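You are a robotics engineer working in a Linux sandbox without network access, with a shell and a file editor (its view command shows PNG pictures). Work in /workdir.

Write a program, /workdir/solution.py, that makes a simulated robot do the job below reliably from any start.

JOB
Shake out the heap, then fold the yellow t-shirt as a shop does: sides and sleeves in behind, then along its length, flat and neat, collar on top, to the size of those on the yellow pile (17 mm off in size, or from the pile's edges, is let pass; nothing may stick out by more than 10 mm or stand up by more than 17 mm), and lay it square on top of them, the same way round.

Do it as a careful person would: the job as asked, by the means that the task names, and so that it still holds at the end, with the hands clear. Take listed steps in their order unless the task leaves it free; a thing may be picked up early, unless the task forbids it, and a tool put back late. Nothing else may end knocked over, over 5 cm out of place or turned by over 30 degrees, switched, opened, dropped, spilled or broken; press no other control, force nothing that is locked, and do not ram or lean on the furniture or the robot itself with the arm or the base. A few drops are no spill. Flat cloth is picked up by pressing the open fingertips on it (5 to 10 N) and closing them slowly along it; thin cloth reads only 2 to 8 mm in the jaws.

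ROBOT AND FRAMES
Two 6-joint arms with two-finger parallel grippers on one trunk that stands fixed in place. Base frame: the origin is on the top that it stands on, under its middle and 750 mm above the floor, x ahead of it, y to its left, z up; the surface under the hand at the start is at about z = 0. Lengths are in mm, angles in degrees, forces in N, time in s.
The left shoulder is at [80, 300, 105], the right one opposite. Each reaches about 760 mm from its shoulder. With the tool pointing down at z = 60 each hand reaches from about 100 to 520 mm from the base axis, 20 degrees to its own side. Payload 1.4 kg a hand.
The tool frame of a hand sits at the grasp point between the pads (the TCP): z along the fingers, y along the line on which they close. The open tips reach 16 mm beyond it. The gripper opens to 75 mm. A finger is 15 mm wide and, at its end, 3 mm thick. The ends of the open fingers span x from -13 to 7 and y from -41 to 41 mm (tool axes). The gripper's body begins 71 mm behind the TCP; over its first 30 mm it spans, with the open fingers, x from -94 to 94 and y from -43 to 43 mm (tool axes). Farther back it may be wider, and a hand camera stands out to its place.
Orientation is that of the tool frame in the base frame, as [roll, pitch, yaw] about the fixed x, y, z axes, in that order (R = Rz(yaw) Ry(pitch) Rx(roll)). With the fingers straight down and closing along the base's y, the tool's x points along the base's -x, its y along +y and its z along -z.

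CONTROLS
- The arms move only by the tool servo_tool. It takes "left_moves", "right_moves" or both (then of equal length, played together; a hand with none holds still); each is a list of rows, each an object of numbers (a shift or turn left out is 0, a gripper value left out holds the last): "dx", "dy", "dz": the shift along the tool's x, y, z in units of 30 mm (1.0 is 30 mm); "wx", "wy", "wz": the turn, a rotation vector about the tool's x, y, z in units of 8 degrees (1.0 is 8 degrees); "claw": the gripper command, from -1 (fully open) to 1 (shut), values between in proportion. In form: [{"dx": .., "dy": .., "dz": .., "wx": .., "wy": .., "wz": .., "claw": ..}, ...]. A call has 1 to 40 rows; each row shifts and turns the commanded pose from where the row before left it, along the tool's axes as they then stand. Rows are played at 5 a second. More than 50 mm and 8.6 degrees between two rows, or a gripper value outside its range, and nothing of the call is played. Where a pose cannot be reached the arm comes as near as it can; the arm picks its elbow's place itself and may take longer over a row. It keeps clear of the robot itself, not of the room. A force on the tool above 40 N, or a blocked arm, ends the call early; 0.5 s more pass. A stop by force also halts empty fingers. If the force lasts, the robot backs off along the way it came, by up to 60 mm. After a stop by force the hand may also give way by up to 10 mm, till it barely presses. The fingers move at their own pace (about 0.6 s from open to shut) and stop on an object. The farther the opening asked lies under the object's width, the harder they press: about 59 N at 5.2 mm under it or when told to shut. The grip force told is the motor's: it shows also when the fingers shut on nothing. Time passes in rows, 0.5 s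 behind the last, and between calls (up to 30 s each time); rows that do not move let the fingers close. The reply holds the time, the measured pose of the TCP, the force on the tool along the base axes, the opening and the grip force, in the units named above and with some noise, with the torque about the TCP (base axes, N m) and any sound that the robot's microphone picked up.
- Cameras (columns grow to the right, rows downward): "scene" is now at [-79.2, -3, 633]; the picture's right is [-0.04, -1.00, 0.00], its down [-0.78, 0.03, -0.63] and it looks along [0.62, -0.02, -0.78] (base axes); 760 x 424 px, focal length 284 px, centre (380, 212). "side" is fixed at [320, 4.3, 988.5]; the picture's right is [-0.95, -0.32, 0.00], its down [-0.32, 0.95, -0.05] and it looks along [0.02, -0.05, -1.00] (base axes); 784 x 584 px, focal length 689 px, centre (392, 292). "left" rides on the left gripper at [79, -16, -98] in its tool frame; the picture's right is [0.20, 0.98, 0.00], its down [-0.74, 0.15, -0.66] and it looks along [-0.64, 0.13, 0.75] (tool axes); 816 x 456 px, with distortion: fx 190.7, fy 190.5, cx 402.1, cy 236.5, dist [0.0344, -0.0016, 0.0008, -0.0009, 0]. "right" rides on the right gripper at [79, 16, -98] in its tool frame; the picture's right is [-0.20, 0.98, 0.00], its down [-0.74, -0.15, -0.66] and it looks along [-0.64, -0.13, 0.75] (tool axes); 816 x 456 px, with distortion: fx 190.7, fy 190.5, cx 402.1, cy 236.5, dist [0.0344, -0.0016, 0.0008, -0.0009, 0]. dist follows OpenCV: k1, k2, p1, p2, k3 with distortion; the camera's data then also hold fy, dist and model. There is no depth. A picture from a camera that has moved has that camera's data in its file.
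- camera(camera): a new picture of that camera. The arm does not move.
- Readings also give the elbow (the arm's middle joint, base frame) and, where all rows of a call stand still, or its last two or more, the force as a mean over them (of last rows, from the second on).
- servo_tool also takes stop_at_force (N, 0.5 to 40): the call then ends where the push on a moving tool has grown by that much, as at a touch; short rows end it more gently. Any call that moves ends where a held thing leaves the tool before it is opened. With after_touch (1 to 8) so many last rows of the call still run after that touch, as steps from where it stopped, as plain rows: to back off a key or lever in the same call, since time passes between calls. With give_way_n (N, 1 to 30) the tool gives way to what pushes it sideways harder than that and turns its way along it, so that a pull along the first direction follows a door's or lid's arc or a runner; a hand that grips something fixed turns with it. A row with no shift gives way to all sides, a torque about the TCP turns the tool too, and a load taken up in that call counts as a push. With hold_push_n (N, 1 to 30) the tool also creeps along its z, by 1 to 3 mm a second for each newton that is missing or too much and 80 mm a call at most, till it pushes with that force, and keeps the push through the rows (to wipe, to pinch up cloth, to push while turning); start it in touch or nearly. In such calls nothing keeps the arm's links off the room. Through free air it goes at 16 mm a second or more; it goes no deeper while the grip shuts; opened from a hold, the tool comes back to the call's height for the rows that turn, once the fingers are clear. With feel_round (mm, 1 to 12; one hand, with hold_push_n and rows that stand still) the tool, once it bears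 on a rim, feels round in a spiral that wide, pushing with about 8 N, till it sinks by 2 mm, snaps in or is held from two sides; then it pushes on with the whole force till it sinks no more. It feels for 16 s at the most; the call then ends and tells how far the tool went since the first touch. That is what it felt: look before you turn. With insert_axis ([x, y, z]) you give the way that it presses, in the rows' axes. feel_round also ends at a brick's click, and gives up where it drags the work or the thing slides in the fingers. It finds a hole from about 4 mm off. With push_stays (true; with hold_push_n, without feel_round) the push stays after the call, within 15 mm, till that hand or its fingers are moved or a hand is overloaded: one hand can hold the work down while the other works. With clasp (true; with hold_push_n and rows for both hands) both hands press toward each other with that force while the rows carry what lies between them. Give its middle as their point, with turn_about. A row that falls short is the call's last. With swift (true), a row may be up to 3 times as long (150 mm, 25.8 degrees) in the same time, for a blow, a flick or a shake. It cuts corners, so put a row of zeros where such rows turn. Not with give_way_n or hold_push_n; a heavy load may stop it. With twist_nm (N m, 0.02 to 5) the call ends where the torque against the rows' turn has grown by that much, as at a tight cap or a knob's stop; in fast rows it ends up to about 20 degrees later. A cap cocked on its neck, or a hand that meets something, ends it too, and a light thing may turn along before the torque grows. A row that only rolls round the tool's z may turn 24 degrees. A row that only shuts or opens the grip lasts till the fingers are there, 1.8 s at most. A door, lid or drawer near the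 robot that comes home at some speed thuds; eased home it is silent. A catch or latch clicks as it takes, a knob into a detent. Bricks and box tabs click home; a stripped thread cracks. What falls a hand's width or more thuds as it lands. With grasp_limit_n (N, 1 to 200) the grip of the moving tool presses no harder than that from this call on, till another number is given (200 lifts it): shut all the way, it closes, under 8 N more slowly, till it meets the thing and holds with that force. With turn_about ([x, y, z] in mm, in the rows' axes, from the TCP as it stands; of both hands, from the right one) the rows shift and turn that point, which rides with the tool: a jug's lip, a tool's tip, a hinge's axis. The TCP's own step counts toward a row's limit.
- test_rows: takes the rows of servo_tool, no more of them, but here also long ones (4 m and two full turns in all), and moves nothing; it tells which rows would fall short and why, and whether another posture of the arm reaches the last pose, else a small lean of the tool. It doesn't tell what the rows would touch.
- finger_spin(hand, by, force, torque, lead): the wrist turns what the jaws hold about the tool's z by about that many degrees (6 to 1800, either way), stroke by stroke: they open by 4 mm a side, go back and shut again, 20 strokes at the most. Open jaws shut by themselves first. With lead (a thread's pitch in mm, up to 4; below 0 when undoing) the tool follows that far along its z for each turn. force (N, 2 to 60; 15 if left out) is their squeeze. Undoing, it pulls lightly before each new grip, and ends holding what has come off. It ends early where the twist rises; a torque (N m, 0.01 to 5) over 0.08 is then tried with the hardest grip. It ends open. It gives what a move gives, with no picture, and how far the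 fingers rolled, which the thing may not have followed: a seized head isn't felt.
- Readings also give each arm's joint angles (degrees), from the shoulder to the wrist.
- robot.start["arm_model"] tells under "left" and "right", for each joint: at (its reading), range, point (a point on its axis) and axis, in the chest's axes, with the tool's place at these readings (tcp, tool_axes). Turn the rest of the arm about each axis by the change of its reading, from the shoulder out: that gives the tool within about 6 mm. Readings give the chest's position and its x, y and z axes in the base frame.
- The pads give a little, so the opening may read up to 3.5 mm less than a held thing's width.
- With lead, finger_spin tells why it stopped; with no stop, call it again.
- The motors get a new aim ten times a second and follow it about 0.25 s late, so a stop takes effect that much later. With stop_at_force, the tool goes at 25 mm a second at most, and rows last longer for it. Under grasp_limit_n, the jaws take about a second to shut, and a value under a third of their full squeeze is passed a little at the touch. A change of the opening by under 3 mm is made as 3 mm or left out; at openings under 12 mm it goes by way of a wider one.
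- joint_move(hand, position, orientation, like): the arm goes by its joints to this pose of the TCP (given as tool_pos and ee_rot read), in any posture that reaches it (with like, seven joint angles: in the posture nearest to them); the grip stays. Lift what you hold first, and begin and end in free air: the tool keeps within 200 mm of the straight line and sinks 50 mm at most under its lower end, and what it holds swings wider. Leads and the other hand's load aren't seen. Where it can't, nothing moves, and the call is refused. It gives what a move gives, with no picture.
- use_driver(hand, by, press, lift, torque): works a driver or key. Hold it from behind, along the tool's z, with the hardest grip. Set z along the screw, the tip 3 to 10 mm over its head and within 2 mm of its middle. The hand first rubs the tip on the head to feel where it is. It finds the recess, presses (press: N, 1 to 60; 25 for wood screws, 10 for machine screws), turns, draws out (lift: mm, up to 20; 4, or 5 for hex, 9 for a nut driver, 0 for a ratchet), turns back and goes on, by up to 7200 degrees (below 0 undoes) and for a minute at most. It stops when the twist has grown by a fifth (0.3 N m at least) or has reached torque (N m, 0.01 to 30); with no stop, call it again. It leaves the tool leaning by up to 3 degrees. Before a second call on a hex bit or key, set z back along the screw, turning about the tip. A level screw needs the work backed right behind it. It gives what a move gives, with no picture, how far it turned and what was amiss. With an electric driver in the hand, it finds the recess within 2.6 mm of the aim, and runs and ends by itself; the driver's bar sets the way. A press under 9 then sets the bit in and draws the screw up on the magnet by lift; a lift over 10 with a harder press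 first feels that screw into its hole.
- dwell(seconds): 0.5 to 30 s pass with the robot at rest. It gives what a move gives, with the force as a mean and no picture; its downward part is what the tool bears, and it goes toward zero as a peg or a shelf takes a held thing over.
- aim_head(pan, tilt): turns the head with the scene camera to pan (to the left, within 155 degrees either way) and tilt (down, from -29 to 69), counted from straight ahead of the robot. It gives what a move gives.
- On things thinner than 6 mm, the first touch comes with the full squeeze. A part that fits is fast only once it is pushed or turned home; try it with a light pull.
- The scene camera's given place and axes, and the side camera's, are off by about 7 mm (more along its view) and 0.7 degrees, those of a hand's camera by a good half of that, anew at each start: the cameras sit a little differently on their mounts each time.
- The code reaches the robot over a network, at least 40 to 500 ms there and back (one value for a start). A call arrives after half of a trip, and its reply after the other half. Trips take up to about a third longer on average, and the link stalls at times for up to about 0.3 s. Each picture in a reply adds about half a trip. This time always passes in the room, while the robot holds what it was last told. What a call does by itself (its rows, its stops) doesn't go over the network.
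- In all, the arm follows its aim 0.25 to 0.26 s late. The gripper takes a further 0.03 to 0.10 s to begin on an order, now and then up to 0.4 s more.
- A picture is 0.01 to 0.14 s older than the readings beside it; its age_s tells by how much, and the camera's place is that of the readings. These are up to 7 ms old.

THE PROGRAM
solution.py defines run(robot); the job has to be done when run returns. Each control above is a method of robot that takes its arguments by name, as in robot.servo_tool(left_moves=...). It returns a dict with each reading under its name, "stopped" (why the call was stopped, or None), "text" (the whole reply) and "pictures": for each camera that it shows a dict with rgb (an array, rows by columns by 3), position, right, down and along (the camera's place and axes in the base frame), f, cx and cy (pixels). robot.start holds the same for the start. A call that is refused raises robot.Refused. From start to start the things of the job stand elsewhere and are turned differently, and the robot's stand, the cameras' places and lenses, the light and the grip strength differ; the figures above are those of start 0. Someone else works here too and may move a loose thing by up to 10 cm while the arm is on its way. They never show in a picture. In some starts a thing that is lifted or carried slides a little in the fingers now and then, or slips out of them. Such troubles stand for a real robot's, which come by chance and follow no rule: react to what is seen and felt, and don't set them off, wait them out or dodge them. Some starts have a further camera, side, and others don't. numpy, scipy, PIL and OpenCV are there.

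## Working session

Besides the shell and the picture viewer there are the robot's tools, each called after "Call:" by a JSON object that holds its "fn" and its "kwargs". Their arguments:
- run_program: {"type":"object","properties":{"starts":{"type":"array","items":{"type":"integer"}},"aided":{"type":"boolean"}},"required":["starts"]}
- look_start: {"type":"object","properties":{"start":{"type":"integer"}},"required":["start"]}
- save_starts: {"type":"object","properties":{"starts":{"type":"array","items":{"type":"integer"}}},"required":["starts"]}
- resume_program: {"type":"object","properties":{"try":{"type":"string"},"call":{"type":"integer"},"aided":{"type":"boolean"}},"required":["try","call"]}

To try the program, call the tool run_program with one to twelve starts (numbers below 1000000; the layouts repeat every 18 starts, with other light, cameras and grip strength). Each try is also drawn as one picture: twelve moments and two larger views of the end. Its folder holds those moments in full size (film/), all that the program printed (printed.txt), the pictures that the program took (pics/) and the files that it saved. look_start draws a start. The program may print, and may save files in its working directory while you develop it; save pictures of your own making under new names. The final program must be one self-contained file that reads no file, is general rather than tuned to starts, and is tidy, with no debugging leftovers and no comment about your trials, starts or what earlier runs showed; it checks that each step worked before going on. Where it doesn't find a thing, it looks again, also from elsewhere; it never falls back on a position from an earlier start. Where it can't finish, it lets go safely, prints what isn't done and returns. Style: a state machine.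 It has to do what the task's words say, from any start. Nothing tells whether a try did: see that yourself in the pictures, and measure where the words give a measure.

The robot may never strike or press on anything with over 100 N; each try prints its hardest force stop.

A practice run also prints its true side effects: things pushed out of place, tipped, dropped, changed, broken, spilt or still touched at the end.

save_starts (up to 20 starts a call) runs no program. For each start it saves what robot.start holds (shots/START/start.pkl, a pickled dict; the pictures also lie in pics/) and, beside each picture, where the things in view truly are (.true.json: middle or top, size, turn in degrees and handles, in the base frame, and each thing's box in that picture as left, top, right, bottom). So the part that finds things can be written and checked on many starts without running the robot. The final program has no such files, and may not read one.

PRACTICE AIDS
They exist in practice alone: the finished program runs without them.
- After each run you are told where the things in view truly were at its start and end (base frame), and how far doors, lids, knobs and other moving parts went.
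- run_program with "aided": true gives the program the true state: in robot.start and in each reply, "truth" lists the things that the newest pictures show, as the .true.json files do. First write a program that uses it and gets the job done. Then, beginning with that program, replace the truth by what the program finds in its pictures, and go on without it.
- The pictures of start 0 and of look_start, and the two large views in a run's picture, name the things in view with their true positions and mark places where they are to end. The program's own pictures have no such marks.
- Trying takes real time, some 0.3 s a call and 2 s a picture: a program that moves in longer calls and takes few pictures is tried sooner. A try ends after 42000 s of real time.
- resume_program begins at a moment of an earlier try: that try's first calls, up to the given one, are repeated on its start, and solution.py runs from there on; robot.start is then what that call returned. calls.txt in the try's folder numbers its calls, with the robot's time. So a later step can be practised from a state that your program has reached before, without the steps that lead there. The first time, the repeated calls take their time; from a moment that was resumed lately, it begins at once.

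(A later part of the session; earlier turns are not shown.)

```bash
cd /workdir && cat src/d_skills.py; cat devx.py
```

```text
# ------------------------------------------------------------------ skills

HOVER, RIM_LEAN, ASLANT = 30.0, 16.0, 10.0
CAMERA = np.array([79.0, -16.0, -98.0])


class Spot:
    """A place to pinch, as the head's camera sees it, with the hand's attitude and opening.

    The outline round the focus, which lies between the heights, guides the hand. A hand that scoops does not press:
    it skims the table as it shuts, and moves by so much."""

    def __init__(self, xy, att, gap, heights=(4.0,), floor=2.0, focus=None, scoop=None):
        self.xy, self.att, self.gap, self.heights, self.scoop = xy, att, gap, heights, scoop
        self.focus = xy if focus is None else focus
        x, y, z = tool_frame(att[:2], att[2])[2]
        self.touch = floor + 7 * abs(x) + (gap / 2 + 3) * abs(y) - TIP * z


def facing(frame, hand, twist, forward, inward=0.0):
    """A hand's attitude in a frame: turned toward the other hand, its fingertips swung forward and inward."""
    return np.append(turn2(frame.heading) @ [forward, -SIDE[hand] * inward], frame.heading - SIDE[hand] * twist)


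def pitched(frame, hand, inward, pitch):
    """The attitude of a hand that holds an edge which runs across a frame: leaned inward, then pitched about that edge.

    Both hands also lean toward the tray's side, which gives the left one reach and lifts the right one's camera."""
    att = facing(frame, hand, 90, 0, inward + SIDE[hand] * ASLANT)
    return attitude_of(rotation(-pitch * at(direction(frame.heading + 90), 0.0)) @ tool_frame(att[:2], att[2]))


class Skills:
    """Looking, pinching, shaking, laying down and sliding the tray."""

    def __init__(self, robot):
        self.robot, self.arms = robot, Arms(robot)
        self.head = None
        self.work = Frame((0, 0))
        self.edges = []
        self.pile = self.pile_size = self.home = None
        # What a hand's readings have to be more than the true place, sideways and upward.
        self.offset, self.level = {hand: np.zeros(2) for hand in HANDS}, {hand: 0.0 for hand in HANDS}

    # Looking

    def picture(self, camera):
        picture, arms = self.robot.camera(camera=camera)["pictures"][camera], self.arms
        return HandView(picture, arms.tcp(camera), arms.frame(camera), arms.opening(camera)) if camera in HANDS else View(picture)

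    def look(self, pan, tilt):
        if self.head != (round(pan), tilt):
            self.head = (round(pan), tilt)
            self.arms.reading = self.robot.aim_head(pan=self.head[0], tilt=tilt)
        return self.picture("scene")

    def look_at_shirt(self, tilt=57, aside=0):
        view = self.look(bearing(self.work.place([400, 0])) + aside, tilt)
        corners = self.pile.box(*self.pile_size / 2 + 12)
        view.ignore(np.concatenate([raised(corners, 0.0), raised(corners, PILE_TOP)]))
        return view

    def look_at_hanging(self, hands):
        middle = np.mean([self.arms.tcp(hand) for hand in hands], 0)
        return hanging(self.look_at_shirt(45), Frame(middle, self.work.heading), (-240.0, 240.0), middle[2])

    def match(self, hand, view, scene, spot):
        """Matches the cloth round a spot in the hand's picture to the head's, and keeps the offset between them."""
        step, reach = 1.5, 24
        wide = raster(*[(-(40 + reach) * step, (40.5 + reach) * step)] * 2, step)
        near, shifts = wide[reach:-reach, reach:-reach], wide[40:-40, 40:-40]
        weight, seen, expected = np.exp(-(near ** 2).sum(-1) / (2 * 33.0 ** 2)), 1.0, 1.0
        for z in spot.heights:
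            points = raised(spot.focus + self.offset[hand] + near, z + self.level[hand])
            weight *= view.covers(points)
            seen = np.minimum(seen, 2 * view.sample(view.cloth & ~view.print, points) - 1)
            expected = np.minimum(expected, 2 * scene.sample(scene.cloth & ~scene.print, raised(spot.focus + wide, z)) - 1)
        seen = seen * weight / max(weight.sum(), 1.0)
        score = cv2.matchTemplate(expected.astype(np.float32), seen.astype(np.float32), cv2.TM_CCORR)
        best = np.unravel_index(np.argmax(score - 0.05 * (shifts ** 2).sum(-1) / 20.0 ** 2), score.shape)
        if score[best] < 0.6 or abs(shifts[best]).max() > (reach - 1) * step:
            raise Trouble("the cloth is no longer where it was seen")
        self.offset[hand] = self.offset[hand] - shifts[best]
        return np.linalg.norm(shifts[best])

    # Handling cloth

    def rest(self, hands=HANDS, high=False):
        x, z = (270.0, 400.0) if high else (330.0, 230.0)
        return Leg({hand: self.arms.goal(hand, np.array([x, SIDE[hand] * 320, z])) for hand in hands}, free=True)

    def shifted(self, hands, by, gap=None):
        return {hand: Goal(by=by, gap=gap) for hand in hands}

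    def abreast(self, u, half, z, v=0.0, rise=0.0):
        """A leg for both hands to the two sides of a place, the left one raised by as much as the right is lowered."""
        return Leg({hand: self.arms.goal(hand, self.work.point(u, v + SIDE[hand] * half, z + SIDE[hand] * rise))
                    for hand in HANDS})

    def along_hem(self, u, half, z, lean, twist=90.0, **pace):
        """A leg for hands that hold the hem flat between their pads."""
        return Leg({hand: Goal(self.work.point(u, SIDE[hand] * half, z), facing(self.work, hand, twist, lean))
                    for hand in HANDS}, **pace)

    def over(self, spots, height, firm=True, **pace):
        return Leg({hand: Goal(at(spot.xy + self.offset[hand], spot.touch + self.level[hand] + height), spot.att, spot.gap, firm)
                    for hand, spot in spots.items()}, **pace)

    def press(self, spots):
        """Presses the open fingertips down till they bear, and keeps the level at which they do."""
        arms = self.arms
        give = {hand: np.linalg.norm(spot.xy - shoulder(hand)[:2]) / 22 - 2 if spot.scoop is None else 8.0
                for hand, spot in spots.items()}
        legs = [self.over(spots, 15.0, pace=22)]
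        for _ in range(4):
            arms.move(legs + [Leg({hand: Goal(at(spot.xy + self.offset[hand], spot.touch + self.level[hand] - give[hand]), firm=True)
                                   for hand, spot in spots.items()}, pace=8)])
            self.level.update({hand: arms.tcp(hand)[2] - spot.touch for hand, spot in spots.items()})
            if all(arms.tcp(hand)[2] - arms.pos[hand][2] > 2 + 0.4 * give[hand] for hand in spots):
                return give
            legs = []
        raise Trouble("the fingertips do not meet the table")

    def sight(self, spots, scene):
        """Has the hands' cameras check their spots, from above and again once the fingertips have felt the level."""
        self.arms.move([self.over(spots, HOVER + 45, False, free=True), self.over(spots, HOVER)])
        views = {hand: self.picture(hand) for hand in spots}
        for hand, spot in spots.items():
            self.match(hand, views[hand], scene, spot)
        give = self.press(spots)
        return give, max([self.match(hand, views[hand], scene, spot) for hand, spot in spots.items()])

    def pinch(self, spots, scene):
        """Sets the open fingertips on their spots, undoes the slide that the soft arm makes in pressing, and shuts them."""
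        arms = self.arms
        give, astray = self.sight(spots, scene)
        if astray > 4.6:
            arms.move([Leg({hand: Goal(at(arms.pos[hand], arms.tcp(hand)[2] + 12), firm=True) for hand in spots})])
            give = self.press(spots)
        settle, shut = {}, {}
        for hand, spot in spots.items():
            sink, scoop = (give[hand], np.zeros(3)) if spot.scoop is None else (0.0, spot.scoop)
            settle[hand] = Goal(by=(arms.pos[hand] - arms.tcp(hand)) * [1, 1, -1] - sink * UP, firm=True)
            shut[hand] = Goal(by=scoop, gap=15.0, firm=True)
        arms.move([Leg(settle, pace=8), Leg(shut, pace=5), Leg({hand: Goal(gap=0.0, firm=True) for hand in spots})])

    def take(self, find_spots, least=0.7):
        """Looks, pinches the spots that find_spots gives for the picture, and tries anew if the fingers hold too little."""
        self.offset = {hand: np.clip(offset, -18, 18) for hand, offset in self.offset.items()}
        self.level = {hand: np.clip(level, -10, 10) for hand, level in self.level.items()}
        for tries_left in (2, 1, 0):
            scene = self.look_at_shirt()
            spots = find_spots(scene)
            try:
                self.pinch(spots, scene)
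                self.check_grip(spots, least if tries_left else 0.7)
                return spots
            except Trouble as trouble:
                log('=   retry', trouble)
                if not isinstance(trouble, Blocked):
                    self.offset.update({hand: np.zeros(2) for hand in spots})
                self.arms.move(self.release(spots) + [self.rest(spots)])
                if not tries_left:
                    raise

    def spots(self, frame, wishes, gap, play=45.0):
        """The spots for hands that are to pinch at (u, v, heading) of a frame."""
        places = {hand: frame.place(wish[:2]) for hand, wish in wishes.items()}
        atts = self.arms.stance({hand: (places[hand] + self.offset[hand], frame.heading + wish[2])
                                 for hand, wish in wishes.items()}, play)
        return {hand: Spot(places[hand], atts[hand], gap) for hand in wishes}

    def tip_spot(self, hand, shape, way):
        """The spot at which the fingers straddle the tip of the cloth that points farthest in a direction."""
        tip = shape.tip(way)
        inward = shape.inward(tip)
        straight = bearing(radial(hand, self.work.place(tip))) - self.work.heading
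        heading = straight + np.clip(wrap(2 * (bearing(inward) - straight)) / 2, -45, 45)
        return self.spots(self.work, {hand: (*(tip + 18 * inward), heading)}, 42.0)

    def arcs(self, ends, bow):
        """The legs that turn pinched edges over, each on a bow from where it lies to its end, a place and attitude."""
        def on_bow(hand, angle):
            start, (end, att), share = at(self.arms.pos[hand], TIP), ends[hand], (1 - np.cos(angle)) / 2
            height = bow * np.linalg.norm(end[:2] - start[:2]) / 2
            return Goal(start + (end - start) * share + height * np.sin(angle) * UP,
                        self.arms.att[hand] + (att - self.arms.att[hand]) * share)

        return [Leg({hand: on_bow(hand, angle) for hand in ends}, pace=34) for angle in np.radians([25, 55, 90, 125, 155, 180])]

    def check_grip(self, hands, least=0.7):
        if min(self.arms.opening(hand) for hand in hands) < least:
            raise Trouble("the fingers hold too little")

    def release(self, hands, gap=30.0, rise=65.0, away=(0.0, 0.0)):
        return [Leg({hand: Goal(gap=gap) for hand in hands}), Leg({hand: Goal(by=at(away, rise)) for hand in hands})]

    def smooth_off(self, heading, hands=HANDS):
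        """The legs that let go of an edge which stands in the jaws, and stroke it over in a direction."""
        way = direction(heading)
        return [Leg(self.shifted(hands, at(9 * way, 0.0), 22.0), rows=2),
                Leg(self.shifted(hands, at(22 * way, 14.0)), pace=16), Leg(self.shifted(hands, 55 * UP))]

    def pat(self, hand, places, heading, floor):
        """Pats cloth flat with the open fingertips, which feel for the level at the first of the places."""
        att = self.arms.stance({hand: (np.mean(places, 0), heading)}, 20.0)[hand]
        spots = [{hand: Spot(place, att, 44.0, floor=floor)} for place in places]
        self.offset[hand], self.level[hand] = np.zeros(2), 0.0
        self.arms.move([self.over(spots[0], 70.0, False, free=True)])
        self.press(spots[0])
        legs = [self.over(spots[0], 42.0, False)]
        for spot in spots[1:]:
            legs += [self.over(spot, 42.0, False), self.over(spot, -7.0, False, pace=25), self.over(spot, 42.0, False)]
        self.arms.move(legs + [self.rest([hand])])

    def shake(self, hands, stroke=100.0, times=2):
        arms = self.arms
        tops = {hand: arms.pos[hand].copy() for hand in hands}
        arms.play({hand: [arms.row_to(hand, tops[hand] - drop * UP, arms.att[hand], 0.0)
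                          for drop in (stroke, 0.0) * times] for hand in hands}, swift=True)
        self.check_grip(hands)

    def tauten(self, limit, step=20.0):
        """Parts the hands till the cloth between them pulls; returns half of its span."""
        def half(place):
            return (self.work.local(place("left"))[1] - self.work.local(place("right"))[1]) / 2

        def part(by):
            way = at(direction(self.work.heading + 90), 0.0)
            self.arms.move([Leg({hand: Goal(self.arms.pos[hand] + SIDE[hand] * by * way) for hand in HANDS})])

        while half(self.arms.pos.get) - half(self.arms.tcp) < 7 and half(self.arms.pos.get) < limit:
            part(step)
        strain = half(self.arms.pos.get) - half(self.arms.tcp)
        if strain > 13:
            part(7 - strain)
        self.check_grip(HANDS)
        return half(self.arms.tcp)

    def holding_hands(self):
        return [hand for hand in HANDS if self.arms.gap[hand] == 0 and self.arms.opening(hand) > 0.7]

    def let_go(self):
        """Lowers what is held to the free part of the table, opens the hands and withdraws them."""
        arms = self.arms
        aloft = [hand for hand in self.holding_hands() if arms.pos[hand][2] > 110]
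        idle = [hand for hand in HANDS if hand not in aloft]

        def carried(z):
            shift = self.work.place([340, 70]) - np.mean([arms.pos[hand][:2] for hand in aloft], 0)
            return [Leg({hand: arms.goal(hand, at(arms.pos[hand][:2] + shift, z)) for hand in aloft})]

        steps = [lambda: self.release(idle)] * bool(idle) + [lambda hand=hand: [self.rest([hand])] for hand in idle]
        steps += [lambda: carried(420), lambda: carried(140), lambda: self.release(aloft, 45)[:1],
                  lambda: [self.rest(aloft)]] * bool(aloft)
        for legs in steps:
            try:
                arms.move(legs(), grasp_limit_n=200)
            except (Trouble, self.robot.Refused):
                continue

    # The tray

    def find_pile(self):
        """Finds the bare pile: where it was last, or else anywhere on the table."""
        self.arms.move([self.rest(high=True)])
        pans = [] if self.pile is None else [bearing(self.pile.origin + [80, 0])]
        for pan in pans + [-35, 0, 35, -70, 70]:
            view = self.look(pan, 54)
            guess = pile_guess(view)
            if guess is not None and view.covers(raised(guess.box(150, 125), RIM_TOP)).all():
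                found = Folded(view, guess, (PILE_TOP - 6, RIM_TOP))
                self.pile = found.frame
                return view, found
        raise Trouble("the yellow pile is not seen")

    def look_from_above(self):
        """A picture of the pile, for which the right hand holds its camera straight over it."""
        att = facing(self.pile, "right", -90, 30, 13)
        place = at(self.pile.origin, 390) - tool_frame(att[:2], att[2]) @ (CAMERA * [1, -1, 1])
        self.arms.move([Leg({"right": Goal(place, att, 20.0)}), Leg({}, rows=2)])
        return self.picture("right")

    def rim_goal(self, pile, z, out=0.0, gap=None):
        place = pile.point(0, -self.pile_size[1] / 2 - TRAY_MARGIN - out, z)
        att = self.arms.leaned_clear("right", at(place, max(z, 70)), facing(pile, "right", 0, 0, RIM_LEAN), direction(pile.heading))
        return {"right": Goal(place, att, gap, z < 70)}

    def sight_rim(self):
        """Brings the right hand over the middle of the tray's right rim; returns the pile's frame as that hand reads it."""
        pile, grid = self.pile, raster((-90.0, 0.0), (-60.0, 80.0), 1.0)
        legs = [Leg(self.rim_goal(pile, 150, 10, 22.0))]
        for _ in range(3):
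            self.arms.move(legs + [Leg(self.rim_goal(pile, 70, 6))])
            view, rim = self.picture("right"), pile.moved(0, -self.pile_size[1] / 2 - TRAY_MARGIN)
            tray = pieces(view.shows(view.dark, raised(rim.place(grid), RIM_TOP)), 300)
            across = np.percentile(Shape(tray[0], grid).border(1, -1, -90, 0)[:, 1], 70) if tray else -np.inf
            if across < -55:
                break
            pile, legs = pile.moved(0, across + 2), []
            if abs(across) < 22:
                return pile
        raise Trouble("the tray's rim is not where it was seen")

    def slide_tray(self, target):
        """Takes the tray by the middle of its right rim and slides it till the pile is at the target."""
        arms, pile = self.arms, self.sight_rim()
        target = Frame(target.origin + pile.origin - self.pile.origin, target.heading)
        for aside in (0.0, -6.0, 6.0):
            arms.move([Leg(self.rim_goal(pile, 50, 6 + aside)), Leg(self.rim_goal(pile, 25, 6 + aside), pace=9)])
            if arms.tcp("right")[2] < 33:
                pile, target = pile.moved(0, -aside), target.moved(0, -aside)
                break
            arms.move([Leg(self.shifted(["right"], 28 * UP))])
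        else:
            raise Trouble("the fingers do not get down round the tray's rim")
        arms.move([Leg(self.rim_goal(pile, 25, 0, 0.0), rows=2)], grasp_limit_n=25)
        self.check_grip(["right"])
        self.home = self.home or self.pile
        arms.move([Leg(self.rim_goal(target, 26), pace=18)])
        lag = (arms.pos["right"] - arms.tcp("right"))[:2]
        arms.move([Leg(self.rim_goal(Frame(target.origin + lag, target.heading), 26), pace=12)])
        arms.move([Leg(self.rim_goal(target, 26, 2, 16.0)), Leg(self.rim_goal(target, 60, 10), pace=20),
                   Leg(self.rim_goal(target, 150, 20))], grasp_limit_n=200)
        self.pile = Frame(target.origin - pile.origin + self.pile.origin, target.heading)
import time, os, builtins, glob, pickle, traceback
for _f in sorted(glob.glob('/workdir/src/[a-z]_*.py')): exec(compile(open(_f).read(),_f,'exec'))
np.set_printoptions(precision=1, suppress=True, linewidth=200)
def log(*a):
    with open('log.txt','a') as f: builtins.print(*a,file=f)
def variant(): return int(os.getcwd().split('start')[-1].split('_')[0])
def I(v): return np.round(v).astype(int).tolist()
class Spy:
    """logs every call of the robot"""
    def __init__(s,robot): s._r=robot; s.start=robot.start; s.Refused=robot.Refused; s.t0=time.time(); s.truth=robot.start.get('truth'); s.tag=''; s.arms=None; s.n=0; s.cpu=0; s.t=0
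    def thing(s,name):
        for t in s.truth or []:
            if t['name']==name: return t
    def shirt(s): return s.thing('yellow t-shirt')
    def __getattr__(s,name):
        f=getattr(s._r,name)
        def g(**k):
            cpu=time.process_time()-s.cpu; r=f(**k); s.n+=1; s.cpu=time.process_time(); s.t=r.get('t',s.t)
            if r.get('truth'): s.truth=r['truth']
            o=f" #{s.n} [{time.time()-s.t0:.0f}s t={r.get('t','')}] {'' if name=='servo_tool' else name} {k.get('camera','')}{s.tag} {r['stopped'] or ''}"; s.tag=''
            if name=='servo_tool':
                for h in HANDS:
                    if h+'_moves' in k:
                        p=np.array(r[h+'_tool_pos']); o+=f" | {h[0]}{len(k[h+'_moves'])} {I(p)}"+(f" e{I(p-s.arms.pos[h])} a{I(s.arms.att[h])}" if s.arms else '')+f" F{I(r[h+'_wrist_force'])} g{r[h+'_finger_gap']}/{r[h+'_grip_force']:.0f}"
                ex=[l for l in r['text'].split('\n') if not l.startswith(('stops so far','t:','left_','right_','chest','head pan','left joints allow','right joints allow'))]
                if ex: o+="\n   >> "+" / ".join(ex)[:400]
            t=s.shirt()
            if t and name=='camera' and k['camera'] in ('scene','side'): o+=f" {I(t['own_corners'])} n{I(t['neck'])} open {t['lies_open']} top {t['top_z']}"
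            log(o.replace(', ',',')); return r
        return g
def slot(n):
    """a distinct number for each of the runs started together"""
    for i in range(n):
        try:
            os.close(os.open(f'/workdir/slots/{i}',os.O_CREAT|os.O_EXCL)); return i
        except FileExistsError: pass
    return 0

class Stop(Exception): pass
SIDE_AFTER=('check_spread','fold_length','flatten','check_folded','check_stack')
class Dev(Job):
    """the job with logging; stops before a named state or after so many troubles"""
    stop_at=None; max_troubles=3; limit=330; unfold_limit=1e9
    def __init__(s,robot):
        r=Spy(robot); super().__init__(r); r.arms=s.arms; s.r=r; s.troubles=0
    def step(s,state):
        n=state.__name__; log(f'= {n} t={s.r.t} #{s.r.n}')
        if n in SIDE_AFTER: s.side()
        if n==s.stop_at or s.r.t>s.limit or (s.r.t>s.unfold_limit and n in ('hang','trade','grab_heap')): raise Stop()
        return state()
    def side(s):
        try: s.r.camera(camera='side')
        except s.r.Refused: pass
    def peek(s,hands=False):
        s.side(); s.r.camera(camera='scene')
        if hands: s.r.camera(camera='left'); s.r.camera(camera='right')
    def recover(s,state,trouble,k):
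        log('= TROUBLE',type(trouble).__name__,trouble,'| line',[f.name for f in traceback.extract_tb(trouble.__traceback__)][3:]); s.troubles+=1
        if s.troubles>=s.max_troubles: raise Stop()
        return super().recover(state,trouble,k)
    def look_at_hanging(s,hands):
        sh=super().look_at_hanging(hands); log(f'=   hang area {sh.area/1000:.0f}k print {sh.print_area:.0f} at {I(sh.marks.mean(0)) if len(sh.marks) else None} depths {I(sh.depths())} half {s.half_span:.0f} tilt/dep/w/over/mid {I([sh.tilt,sh.depth,sh.breadth,sh.overhang,sh.middle])}'); return sh
    def match(s,hand,view,scene,spot):
        d=super().match(hand,view,scene,spot); log(f'    match {hand} {I(spot.xy)} offset {I(s.offset[hand])} level {s.level[hand]:.0f} moved {d:.0f}'); return d
    def go(s,first=None):
        if first: s.survey=getattr(s,first)
        try: s.run()
        except Stop: log('= STOP')
        except Exception: log('= CRASH',traceback.format_exc())
        log(f'= END t={s.r.t} real {time.time()-s.r.t0:.0f}')
def resumed(robot,pile=(337,-446,6)):
    j=Dev(robot); j.pile=Frame(pile[:2],pile[2]); j.pile_size=np.array([224,186.])
    j.edges=[(direction(a),o) for a,o in ((0,555),(90,425),(180,200),(-90,900))]; j.arms.walls=j.edges[1:3]
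    return j
def guarded(f):
    def g(robot):
        try: f(robot)
        except Exception: log('= CRASH',traceback.format_exc())
    return g
def resumed_from(robot,run):
    """a Dev whose table edges and pile come from the pictures of an earlier run"""
    import sys; sys.path.insert(0,'/workdir')
    from vis import load
    j=Dev(robot); fs=sorted(glob.glob(f'/workdir/runs/{run}/pics/*_scene.png')); fs=[f for f in fs if '000_' not in f]
    j.edges=table_edges([View(load(f)) for f in fs[:3]]); j.arms.walls=[e for e in j.edges if abs(wrap(bearing(e[0])-150))<90]
    n=sum(l.startswith('= park_tray') for l in open(f'/workdir/runs/{run}/log.txt'))
    for k,f in enumerate(fs[3:3+min(n,2)]):
        v=View(load(f)); g=pile_guess(v); found=Folded(v,g,(PILE_TOP-6,RIM_TOP)); j.pile=found.frame; j.pile_size=np.array([found.length+4,found.width])
        if k==0 and n>1: j.home=j.pile
    log('edges',[(round(bearing(e[0])),e[1]) for e in j.edges],'pile',I(j.pile.origin),round(j.pile.heading),j.pile_size)
    return j
```

```bash
cd /workdir && cat -n src/e_job.py | sed -n 1,260p
```

```text
     1	
     2	
     3	# ------------------------------------------------------------------ the job
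     4	
     5	PARKED, BESIDE = (310.0, -395.0), (392.0, -215.0)
     6	ROUNDED_EDGES = (8.0, 6.0)
     7	FOLD_ALLOWANCE, TAPER, CUFF = 10.0, 0.052, 310.0
     8	SCOOP_PITCH, SCOOP_GAP, SCOOP_START, SCOOP_END = 32.0, 64.0, -14.0, 28.0
     9	MOST_REGRIPS, MOST_ATTEMPTS, MOST_TROUBLES = 14, 5, 30
    10	LAST_START, TIME_LIMIT = 1700.0, 2400.0
    11	STEPS = ("shaking the heap out", "folding the sides in", "folding the shirt along its length",
    12	         "laying it square on the pile")
    13	
    14	
    15	class Spoilt(Trouble):
    16	    """The shirt does not lie as a state needs it; it has to be shaken out anew."""
    17	
    18	
    19	class Job(Skills):
    20	    """The state machine. A state looks, checks what it finds, acts, and returns the next state."""
    21	
    22	    def __init__(self, robot):
    23	        super().__init__(robot)
    24	        self.holder, self.holds_end, self.turned, self.regrips = "left", False, False, 0
    25	        self.half_span, self.drape, self.spreads = 0.0, None, 0
    26	        self.hem = self.shirt = self.lean = None
    27	        self.sides_open = []
    28	        self.bare, self.on_pile = None, {}
    29	        self.steps_done, self.attempts = 0, 1
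    30	
    31	    def survey(self):
    32	        self.edges = table_edges([self.look(pan, 52) for pan in (45, 0, -45)])
    33	        self.arms.walls = [edge for edge in self.edges if abs(wrap(bearing(edge[0]) - 150)) < 90]
    34	        return self.park_tray
    35	
    36	    def park_tray(self):
    37	        """Slides the tray out of the room that the spread shirt needs."""
    38	        found = self.find_pile()[1]
    39	        self.pile_size = np.array([found.length, found.width]) + ROUNDED_EDGES
    40	        if self.work.local(self.pile.box(*self.pile_size / 2 + TRAY_MARGIN))[:, 1].max() < -250:
    41	            return self.grab_heap
    42	        self.slide_tray(self.work.moved(*PARKED))
    43	        return self.park_tray
    44	
    45	    # Shaking out
    46	
    47	    def find_heap(self):
    48	        for aside in (15, -25, 55):
    49	            try:
    50	                return lying(self.look_at_shirt(54, aside), Frame((0, 0)), (80, 640), (-480, 640), (55.0,), 4.0).core()
    51	            except Trouble:
    52	                continue
    53	        raise Trouble("the heap is not seen")
    54	
    55	    def grab(self, hand, place, heights):
    56	        """Shuts a hand on cloth from above, lower each time till it holds some."""
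    57	        arms = self.arms
    58	        for z in heights:
    59	            arms.move([Leg({hand: Goal(gap=OPEN_GAP)}), Leg({hand: arms.goal(hand, at(place, z + 70))}),
    60	                       Leg({hand: arms.goal(hand, at(place, z))}, pace=30), Leg({hand: Goal(gap=15.0)}, rows=3),
    61	                       Leg({hand: Goal(gap=0.0)})])
    62	            if arms.opening(hand) > 0.7:
    63	                return
    64	        raise Trouble("the fingers got no hold of the shirt")
    65	
    66	    def grab_heap(self):
    67	        arms = self.arms
    68	        arms.move([self.rest(high=True)])
    69	        place = self.find_heap()
    70	        hand = "left" if place[1] > -130 else "right"
    71	        arms.move([Leg({hand: arms.goal(hand, at(place, 230.0))}), Leg({hand: Goal(gap=OPEN_GAP)})])
    72	        place = place + lying(self.picture(hand), Frame(place), (-190, 190), (-190, 190), (55.0,), 4.0).core()
    73	        self.grab(hand, place, (76.0, 40.0, 4.0))
    74	        self.holder, self.holds_end, self.regrips = hand, False, 0
    75	        return self.hang
    76	
    77	    def dangling(self, hands, u, v, z):
    78	        """A leg for the holder, at v on its own side, and for the other hand next to it."""
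    79	        places = {hand: (v, z) if hand == self.holder else (v - 130, max(z - 80, 50)) for hand in hands}
    80	        return Leg({hand: self.arms.goal(hand, self.work.point(u, SIDE[self.holder] * v, z))
    81	                    for hand, (v, z) in places.items()})
    82	
    83	    def take_lowest(self, hands, keep):
    84	        """Trails the lowest tip of the hanging shirt on the table, and has the hand that is not the holder take it."""
    85	        side, taker = SIDE[self.holder], OTHER[self.holder]
    86	        length = np.clip(self.arms.tcp(self.holder)[2] - self.look_at_hanging(hands).extent(1)[0], 200, 525)
    87	        keep = keep and length > (390 if len(hands) == 1 else 225)
    88	        start = np.array([250.0, -80.0 if len(hands) == 1 else -10.0])
    89	        legs = [self.dangling(hands, *start + share * ([425, 210] - start), max(length + z, 60))
    90	                for share, z in ((0.0, 25), (0.62, -65), (1.0, -200))]
    91	        letting_go = [hand for hand in hands if hand == taker or not keep]
    92	        if not keep:
    93	            legs.append(self.dangling(hands, 410, 200, 70))
    94	        if letting_go:
    95	            legs += self.release(letting_go, 45) + [self.rest(letting_go)]
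    96	        self.arms.move(legs)
    97	        self.take(lambda scene: self.tip_spot(taker, lying(scene, self.work, (120, 480), (-220, 220)), (-1, -0.7 * side)))
    98	        self.holder, self.holds_end = taker, True
    99	        return self.stretch if keep else self.hang
   100	
   101	    def hang(self):
   102	        """Hangs the shirt from one hand and shakes it. What hangs lowest is a corner of the hem or a cuff."""
   103	        hands, other = [self.holder], OTHER[self.holder]
   104	        self.count_regrip()
   105	        self.arms.move([Leg(self.shifted(hands, 60 * UP)),
   106	                        Leg({**self.dangling(hands, 330, 40, 220).goals, **self.rest([other]).goals}),
   107	                        self.dangling(hands, 330, 20, 550)])
   108	        self.shake(hands)
   109	        return self.take_lowest(hands, self.holds_end)
   110	
   111	    def stretch(self):
   112	        """Pulls the shirt taut between the hands and shakes it."""
   113	        lift = Leg({hand: Goal(by=np.array([0, SIDE[hand] * 25 * (self.arms.pos[OTHER[hand]][2] > 40), 70]))
   114	                    for hand in HANDS if self.arms.pos[hand][2] < 40})
   115	        self.arms.move([lift, self.abreast(380, 130, 240), self.abreast(400, 130, 490)])
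   116	        self.half_span = self.tauten(255)
   117	        self.shake(HANDS)
   118	        self.drape = self.look_at_hanging(HANDS)
   119	        return self.choose_regrip
   120	
   121	    def count_regrip(self):
   122	        self.regrips += 1
   123	        if self.regrips > MOST_REGRIPS:
   124	            raise Spoilt("the shirt does not come open")
   125	
   126	    def choose_regrip(self):
   127	        """Where a whole edge hangs below, both hands take its corners; else one hand takes the lowest tip."""
   128	        drape = self.drape
   129	        self.count_regrip()
   130	        self.turned, self.spreads = False, 0
   131	        if drape.depth > 175 + 3.5 * abs(drape.tilt) and 225 < drape.breadth < 335 and drape.overhang < 45:
   132	            return self.lay_lower_edge
   133	        apex = drape.tip((0, -1), 10.0)[0]
   134	        if drape.depth < 300 and abs(apex) > 40:
   135	            self.holder = "right" if apex > 0 else "left"
   136	        return self.untwist if drape.depth < 130 and self.half_span < 190 else self.trade
   137	
   138	    def untwist(self):
   139	        """One hand lets go of a shirt that is wound round itself."""
   140	        self.arms.move([Leg({OTHER[self.holder]: Goal(gap=45.0)}, rows=3)])
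   141	        return self.hang
   142	
   143	    def trade(self):
   144	        """The holder keeps its grip, and the other hand gives up its own for the lowest tip."""
   145	        self.arms.move([self.dangling(HANDS, 350, 65, 520)])
   146	        self.shake(HANDS)
   147	        return self.take_lowest(HANDS, True)
   148	
   149	    def lay_lower_edge(self):
   150	        """Levels the lower edge of the hanging shirt and trails it onto the table, so that it points to the robot."""
   151	        drape = self.drape
   152	        half, rise = (self.half_span - 14) * direction(-np.clip(drape.tilt, -30, 30))
   153	        v, depth = np.clip(-drape.middle, -50, 50), min(0.8 * drape.depth + 82, 420)
   154	        way_down = [self.abreast(u, half, depth + z, v, rise)
   155	                    for u, z in ((232, 75), (232, 28), (332, -18), (450, -55), (455, -125))]
   156	        self.arms.move(way_down[:2] + [Leg({}, rows=3)] + way_down[2:] + [self.abreast(445, min(half, 165), 58, v)]
   157	                       + self.release(HANDS, 40, 80) + [self.rest()])
   158	        self.hem = self.work.moved(320, 0)
   159	        return self.take_hem
   160	
   161	    def turn_over(self):
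   162	        """Sets the hem down and swings it round, so far that each hand can take the other's corner."""
   163	        def holding(u, v, z, turn):
   164	            frame = self.work.moved(u, v, turn)
   165	            return Leg({hand: Goal(frame.point(0, SIDE[hand] * 138, z), facing(frame, hand, 80 - 25 * SIDE[hand], 0))
   166	                        for hand in HANDS})
   167	
   168	        way_down = ((370, 110, 450, -30), (285, 200, 420, -55), (300, 120, 190, -55), (320, 25, 28, -55))
   169	        swing = [Leg({"left": Goal(self.work.point(u, v, 28), facing(self.work, "left", twist, 0))})
   170	                 for u, v, twist in ((470, -30, 130), (452, -165, 150))]
   171	        self.arms.move([holding(*step) for step in way_down] + self.smooth_off(self.work.heading - 75, ["right"])
   172	                       + [self.rest(["right"])])
   173	        self.arms.move(swing + self.smooth_off(self.work.heading - 110, ["left"]) + [self.rest()])
   174	        self.hem, self.turned = self.work.moved(330, -110, 66), True
   175	        return self.take_hem
   176	
   177	    def hem_corners(self, scene):
   178	        """The spots on the near edge of the cloth, just inside its corners, at which the fingers close across it."""
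   179	        shape = lying(scene, self.hem, (-130, 130), (-250, 250))
   180	        left, right = (shape.tip((-1.7, side)) for side in (1, -1))
   181	        turn = bearing(left - right) - 90
   182	        if np.linalg.norm(left - right) < 200 or abs(turn) > 40:
   183	            raise Spoilt("the hem does not lie open")
   184	        frame = self.hem.moved(*(left + right) / 2, turn)
   185	        shape = lying(scene, frame, (-90, 90), (-260, 260))
   186	        wishes = {}
   187	        for hand in HANDS:
   188	            side = SIDE[hand]
   189	            v = shape.edge(1, side, 10, 36)[0]
   190	            u = shape.edge(0, -1, *sorted([v - 30 * side, v - 6 * side]))[0]
   191	            wishes[hand] = (u + 5, v - 13 * side, -90 * side)
   192	        self.half_span = (wishes["left"][1] - wishes["right"][1]) / 2
   193	        return self.spots(frame, wishes, 34.0)
   194	
   195	    def take_hem(self):
   196	        """Shakes the shirt by the corners of its near edge, and tells whether that is the hem, with the print to the robot."""
   197	        self.take(self.hem_corners)
   198	        log('=   hem half', I(self.half_span))
   199	        if not 118 < self.half_span < 165:
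   200	            return self.stretch
   201	        half = self.half_span = max(self.half_span + 4, 140)
   202	        self.arms.move([Leg(self.shifted(HANDS, 70 * UP)), self.along_hem(380, half - 8, 240, 45),
   203	                        self.along_hem(420, half, 490, 82)])
   204	        self.shake(HANDS)
   205	        self.drape = self.look_at_hanging(HANDS)
   206	        depths, print_depth = self.drape.depths(), self.drape.print_depth()
   207	        whole = np.median(depths) > (350 if self.regrips < MOST_REGRIPS - 4 else 320) and min(depths) > 230
   208	        if not whole or (print_depth is not None and print_depth < 180):
   209	            return self.choose_regrip
   210	        return self.turn_over if print_depth is None and not self.turned else self.spread
   211	
   212	    def spread(self):
   213	        """Draws the shirt out over the table's edge, so that it lies face down with its hem toward the robot."""
   214	        half = self.half_span
   215	        dip = [self.along_hem(u, half, z, lean) for u, z, lean in ((330, 450, 80), (450, 330, 70), (575, 215, 55))]
   216	        self.arms.move(dip + [self.along_hem(590, half, 460, 80), self.along_hem(590, half, 440, 78, rows=3),
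   217	                              self.along_hem(244, half, 118, 20, 62), self.along_hem(128, half - 2, 24, 20, 48, pace=30)]
   218	                       + self.release(HANDS, 24, 70) + [self.rest()])
   219	        self.hem, self.spreads = self.work.moved(122, 0), self.spreads + 1
   220	        return self.check_spread
   221	
   222	    def check_spread(self):
   223	        """The shirt has to lie face down, open and square to the robot, with both sleeves out."""
   224	        shirt = Spread(self.look_at_shirt(), self.hem)
   225	        reach = min(SIDE[hand] * shirt.shape.tip((0, SIDE[hand]))[1] for hand in HANDS) - shirt.half
   226	        log('=   spread', I([shirt.length, shirt.half, *[SIDE[hand] * shirt.shape.tip((0, SIDE[hand]))[1] for hand in HANDS], shirt.frame.heading]), I(shirt.frame.origin))
   227	        self.turned = shirt.shape.print_area < 1500
   228	        if self.turned and shirt.half > 142 and reach > 12 and abs(wrap(shirt.frame.heading - self.work.heading)) < 7:
   229	            self.shirt, self.sides_open, self.steps_done = shirt.frame, list(HANDS), 1
   230	            return self.fold_side
   231	        if self.spreads > 2:
   232	            raise Spoilt("the shirt does not lie flat")
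   233	        return self.take_hem
   234	
   235	    # Folding
   236	
   237	    def fold_side(self):
   238	        """Turns one side in, by its cuff and its corner of the hem together."""
   239	        own = self.sides_open[0]
   240	        side, gap = SIDE[own], 30.0
   241	        outward = side * direction(self.shirt.heading + 90)
   242	
   243	        def cuff_and_corner(scene):
   244	            shape = lying(scene, self.shirt, (-40, 500), (-290, 290))
   245	            border = shape.border(1, side, 220, 440)
   246	            outer = border[side * border[:, 1] > (side * border[:, 1]).max() - 32]
   247	            u, v = outer[len(outer) // 2]
   248	            near = max(22.0, 150 - self.work.local(self.shirt.place([0, 150 * side]))[0])
   249	            corner = shape.edge(1, side, near - 12, near + 18)[0]
   250	            wishes = {own: (u, v - 8 * side, 0.0), OTHER[own]: (near, corner - 6 * side, 0.0)}
   251	            return self.spots(self.shirt, wishes, gap, 20.0)
   252	
   253	        ends = {}
   254	        for hand, spot in self.take(cuff_and_corner).items():
   255	            u, v = self.shirt.local(spot.xy)
   256	            flap = side * v - (self.pile_size[1] / 2 + FOLD_ALLOWANCE + TAPER * (u - CUFF))
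   257	            place = self.shirt.place([u + 2 * TAPER * flap - 4 * (hand != own), v - 2 * side * flap]) + self.offset[hand]
   258	            ends[hand] = at(place, 28.0), spot.att + at(18 * outward, 0.0)
   259	        self.arms.move(self.arcs(ends, 0.92))
   260	        self.check_grip(HANDS)
```

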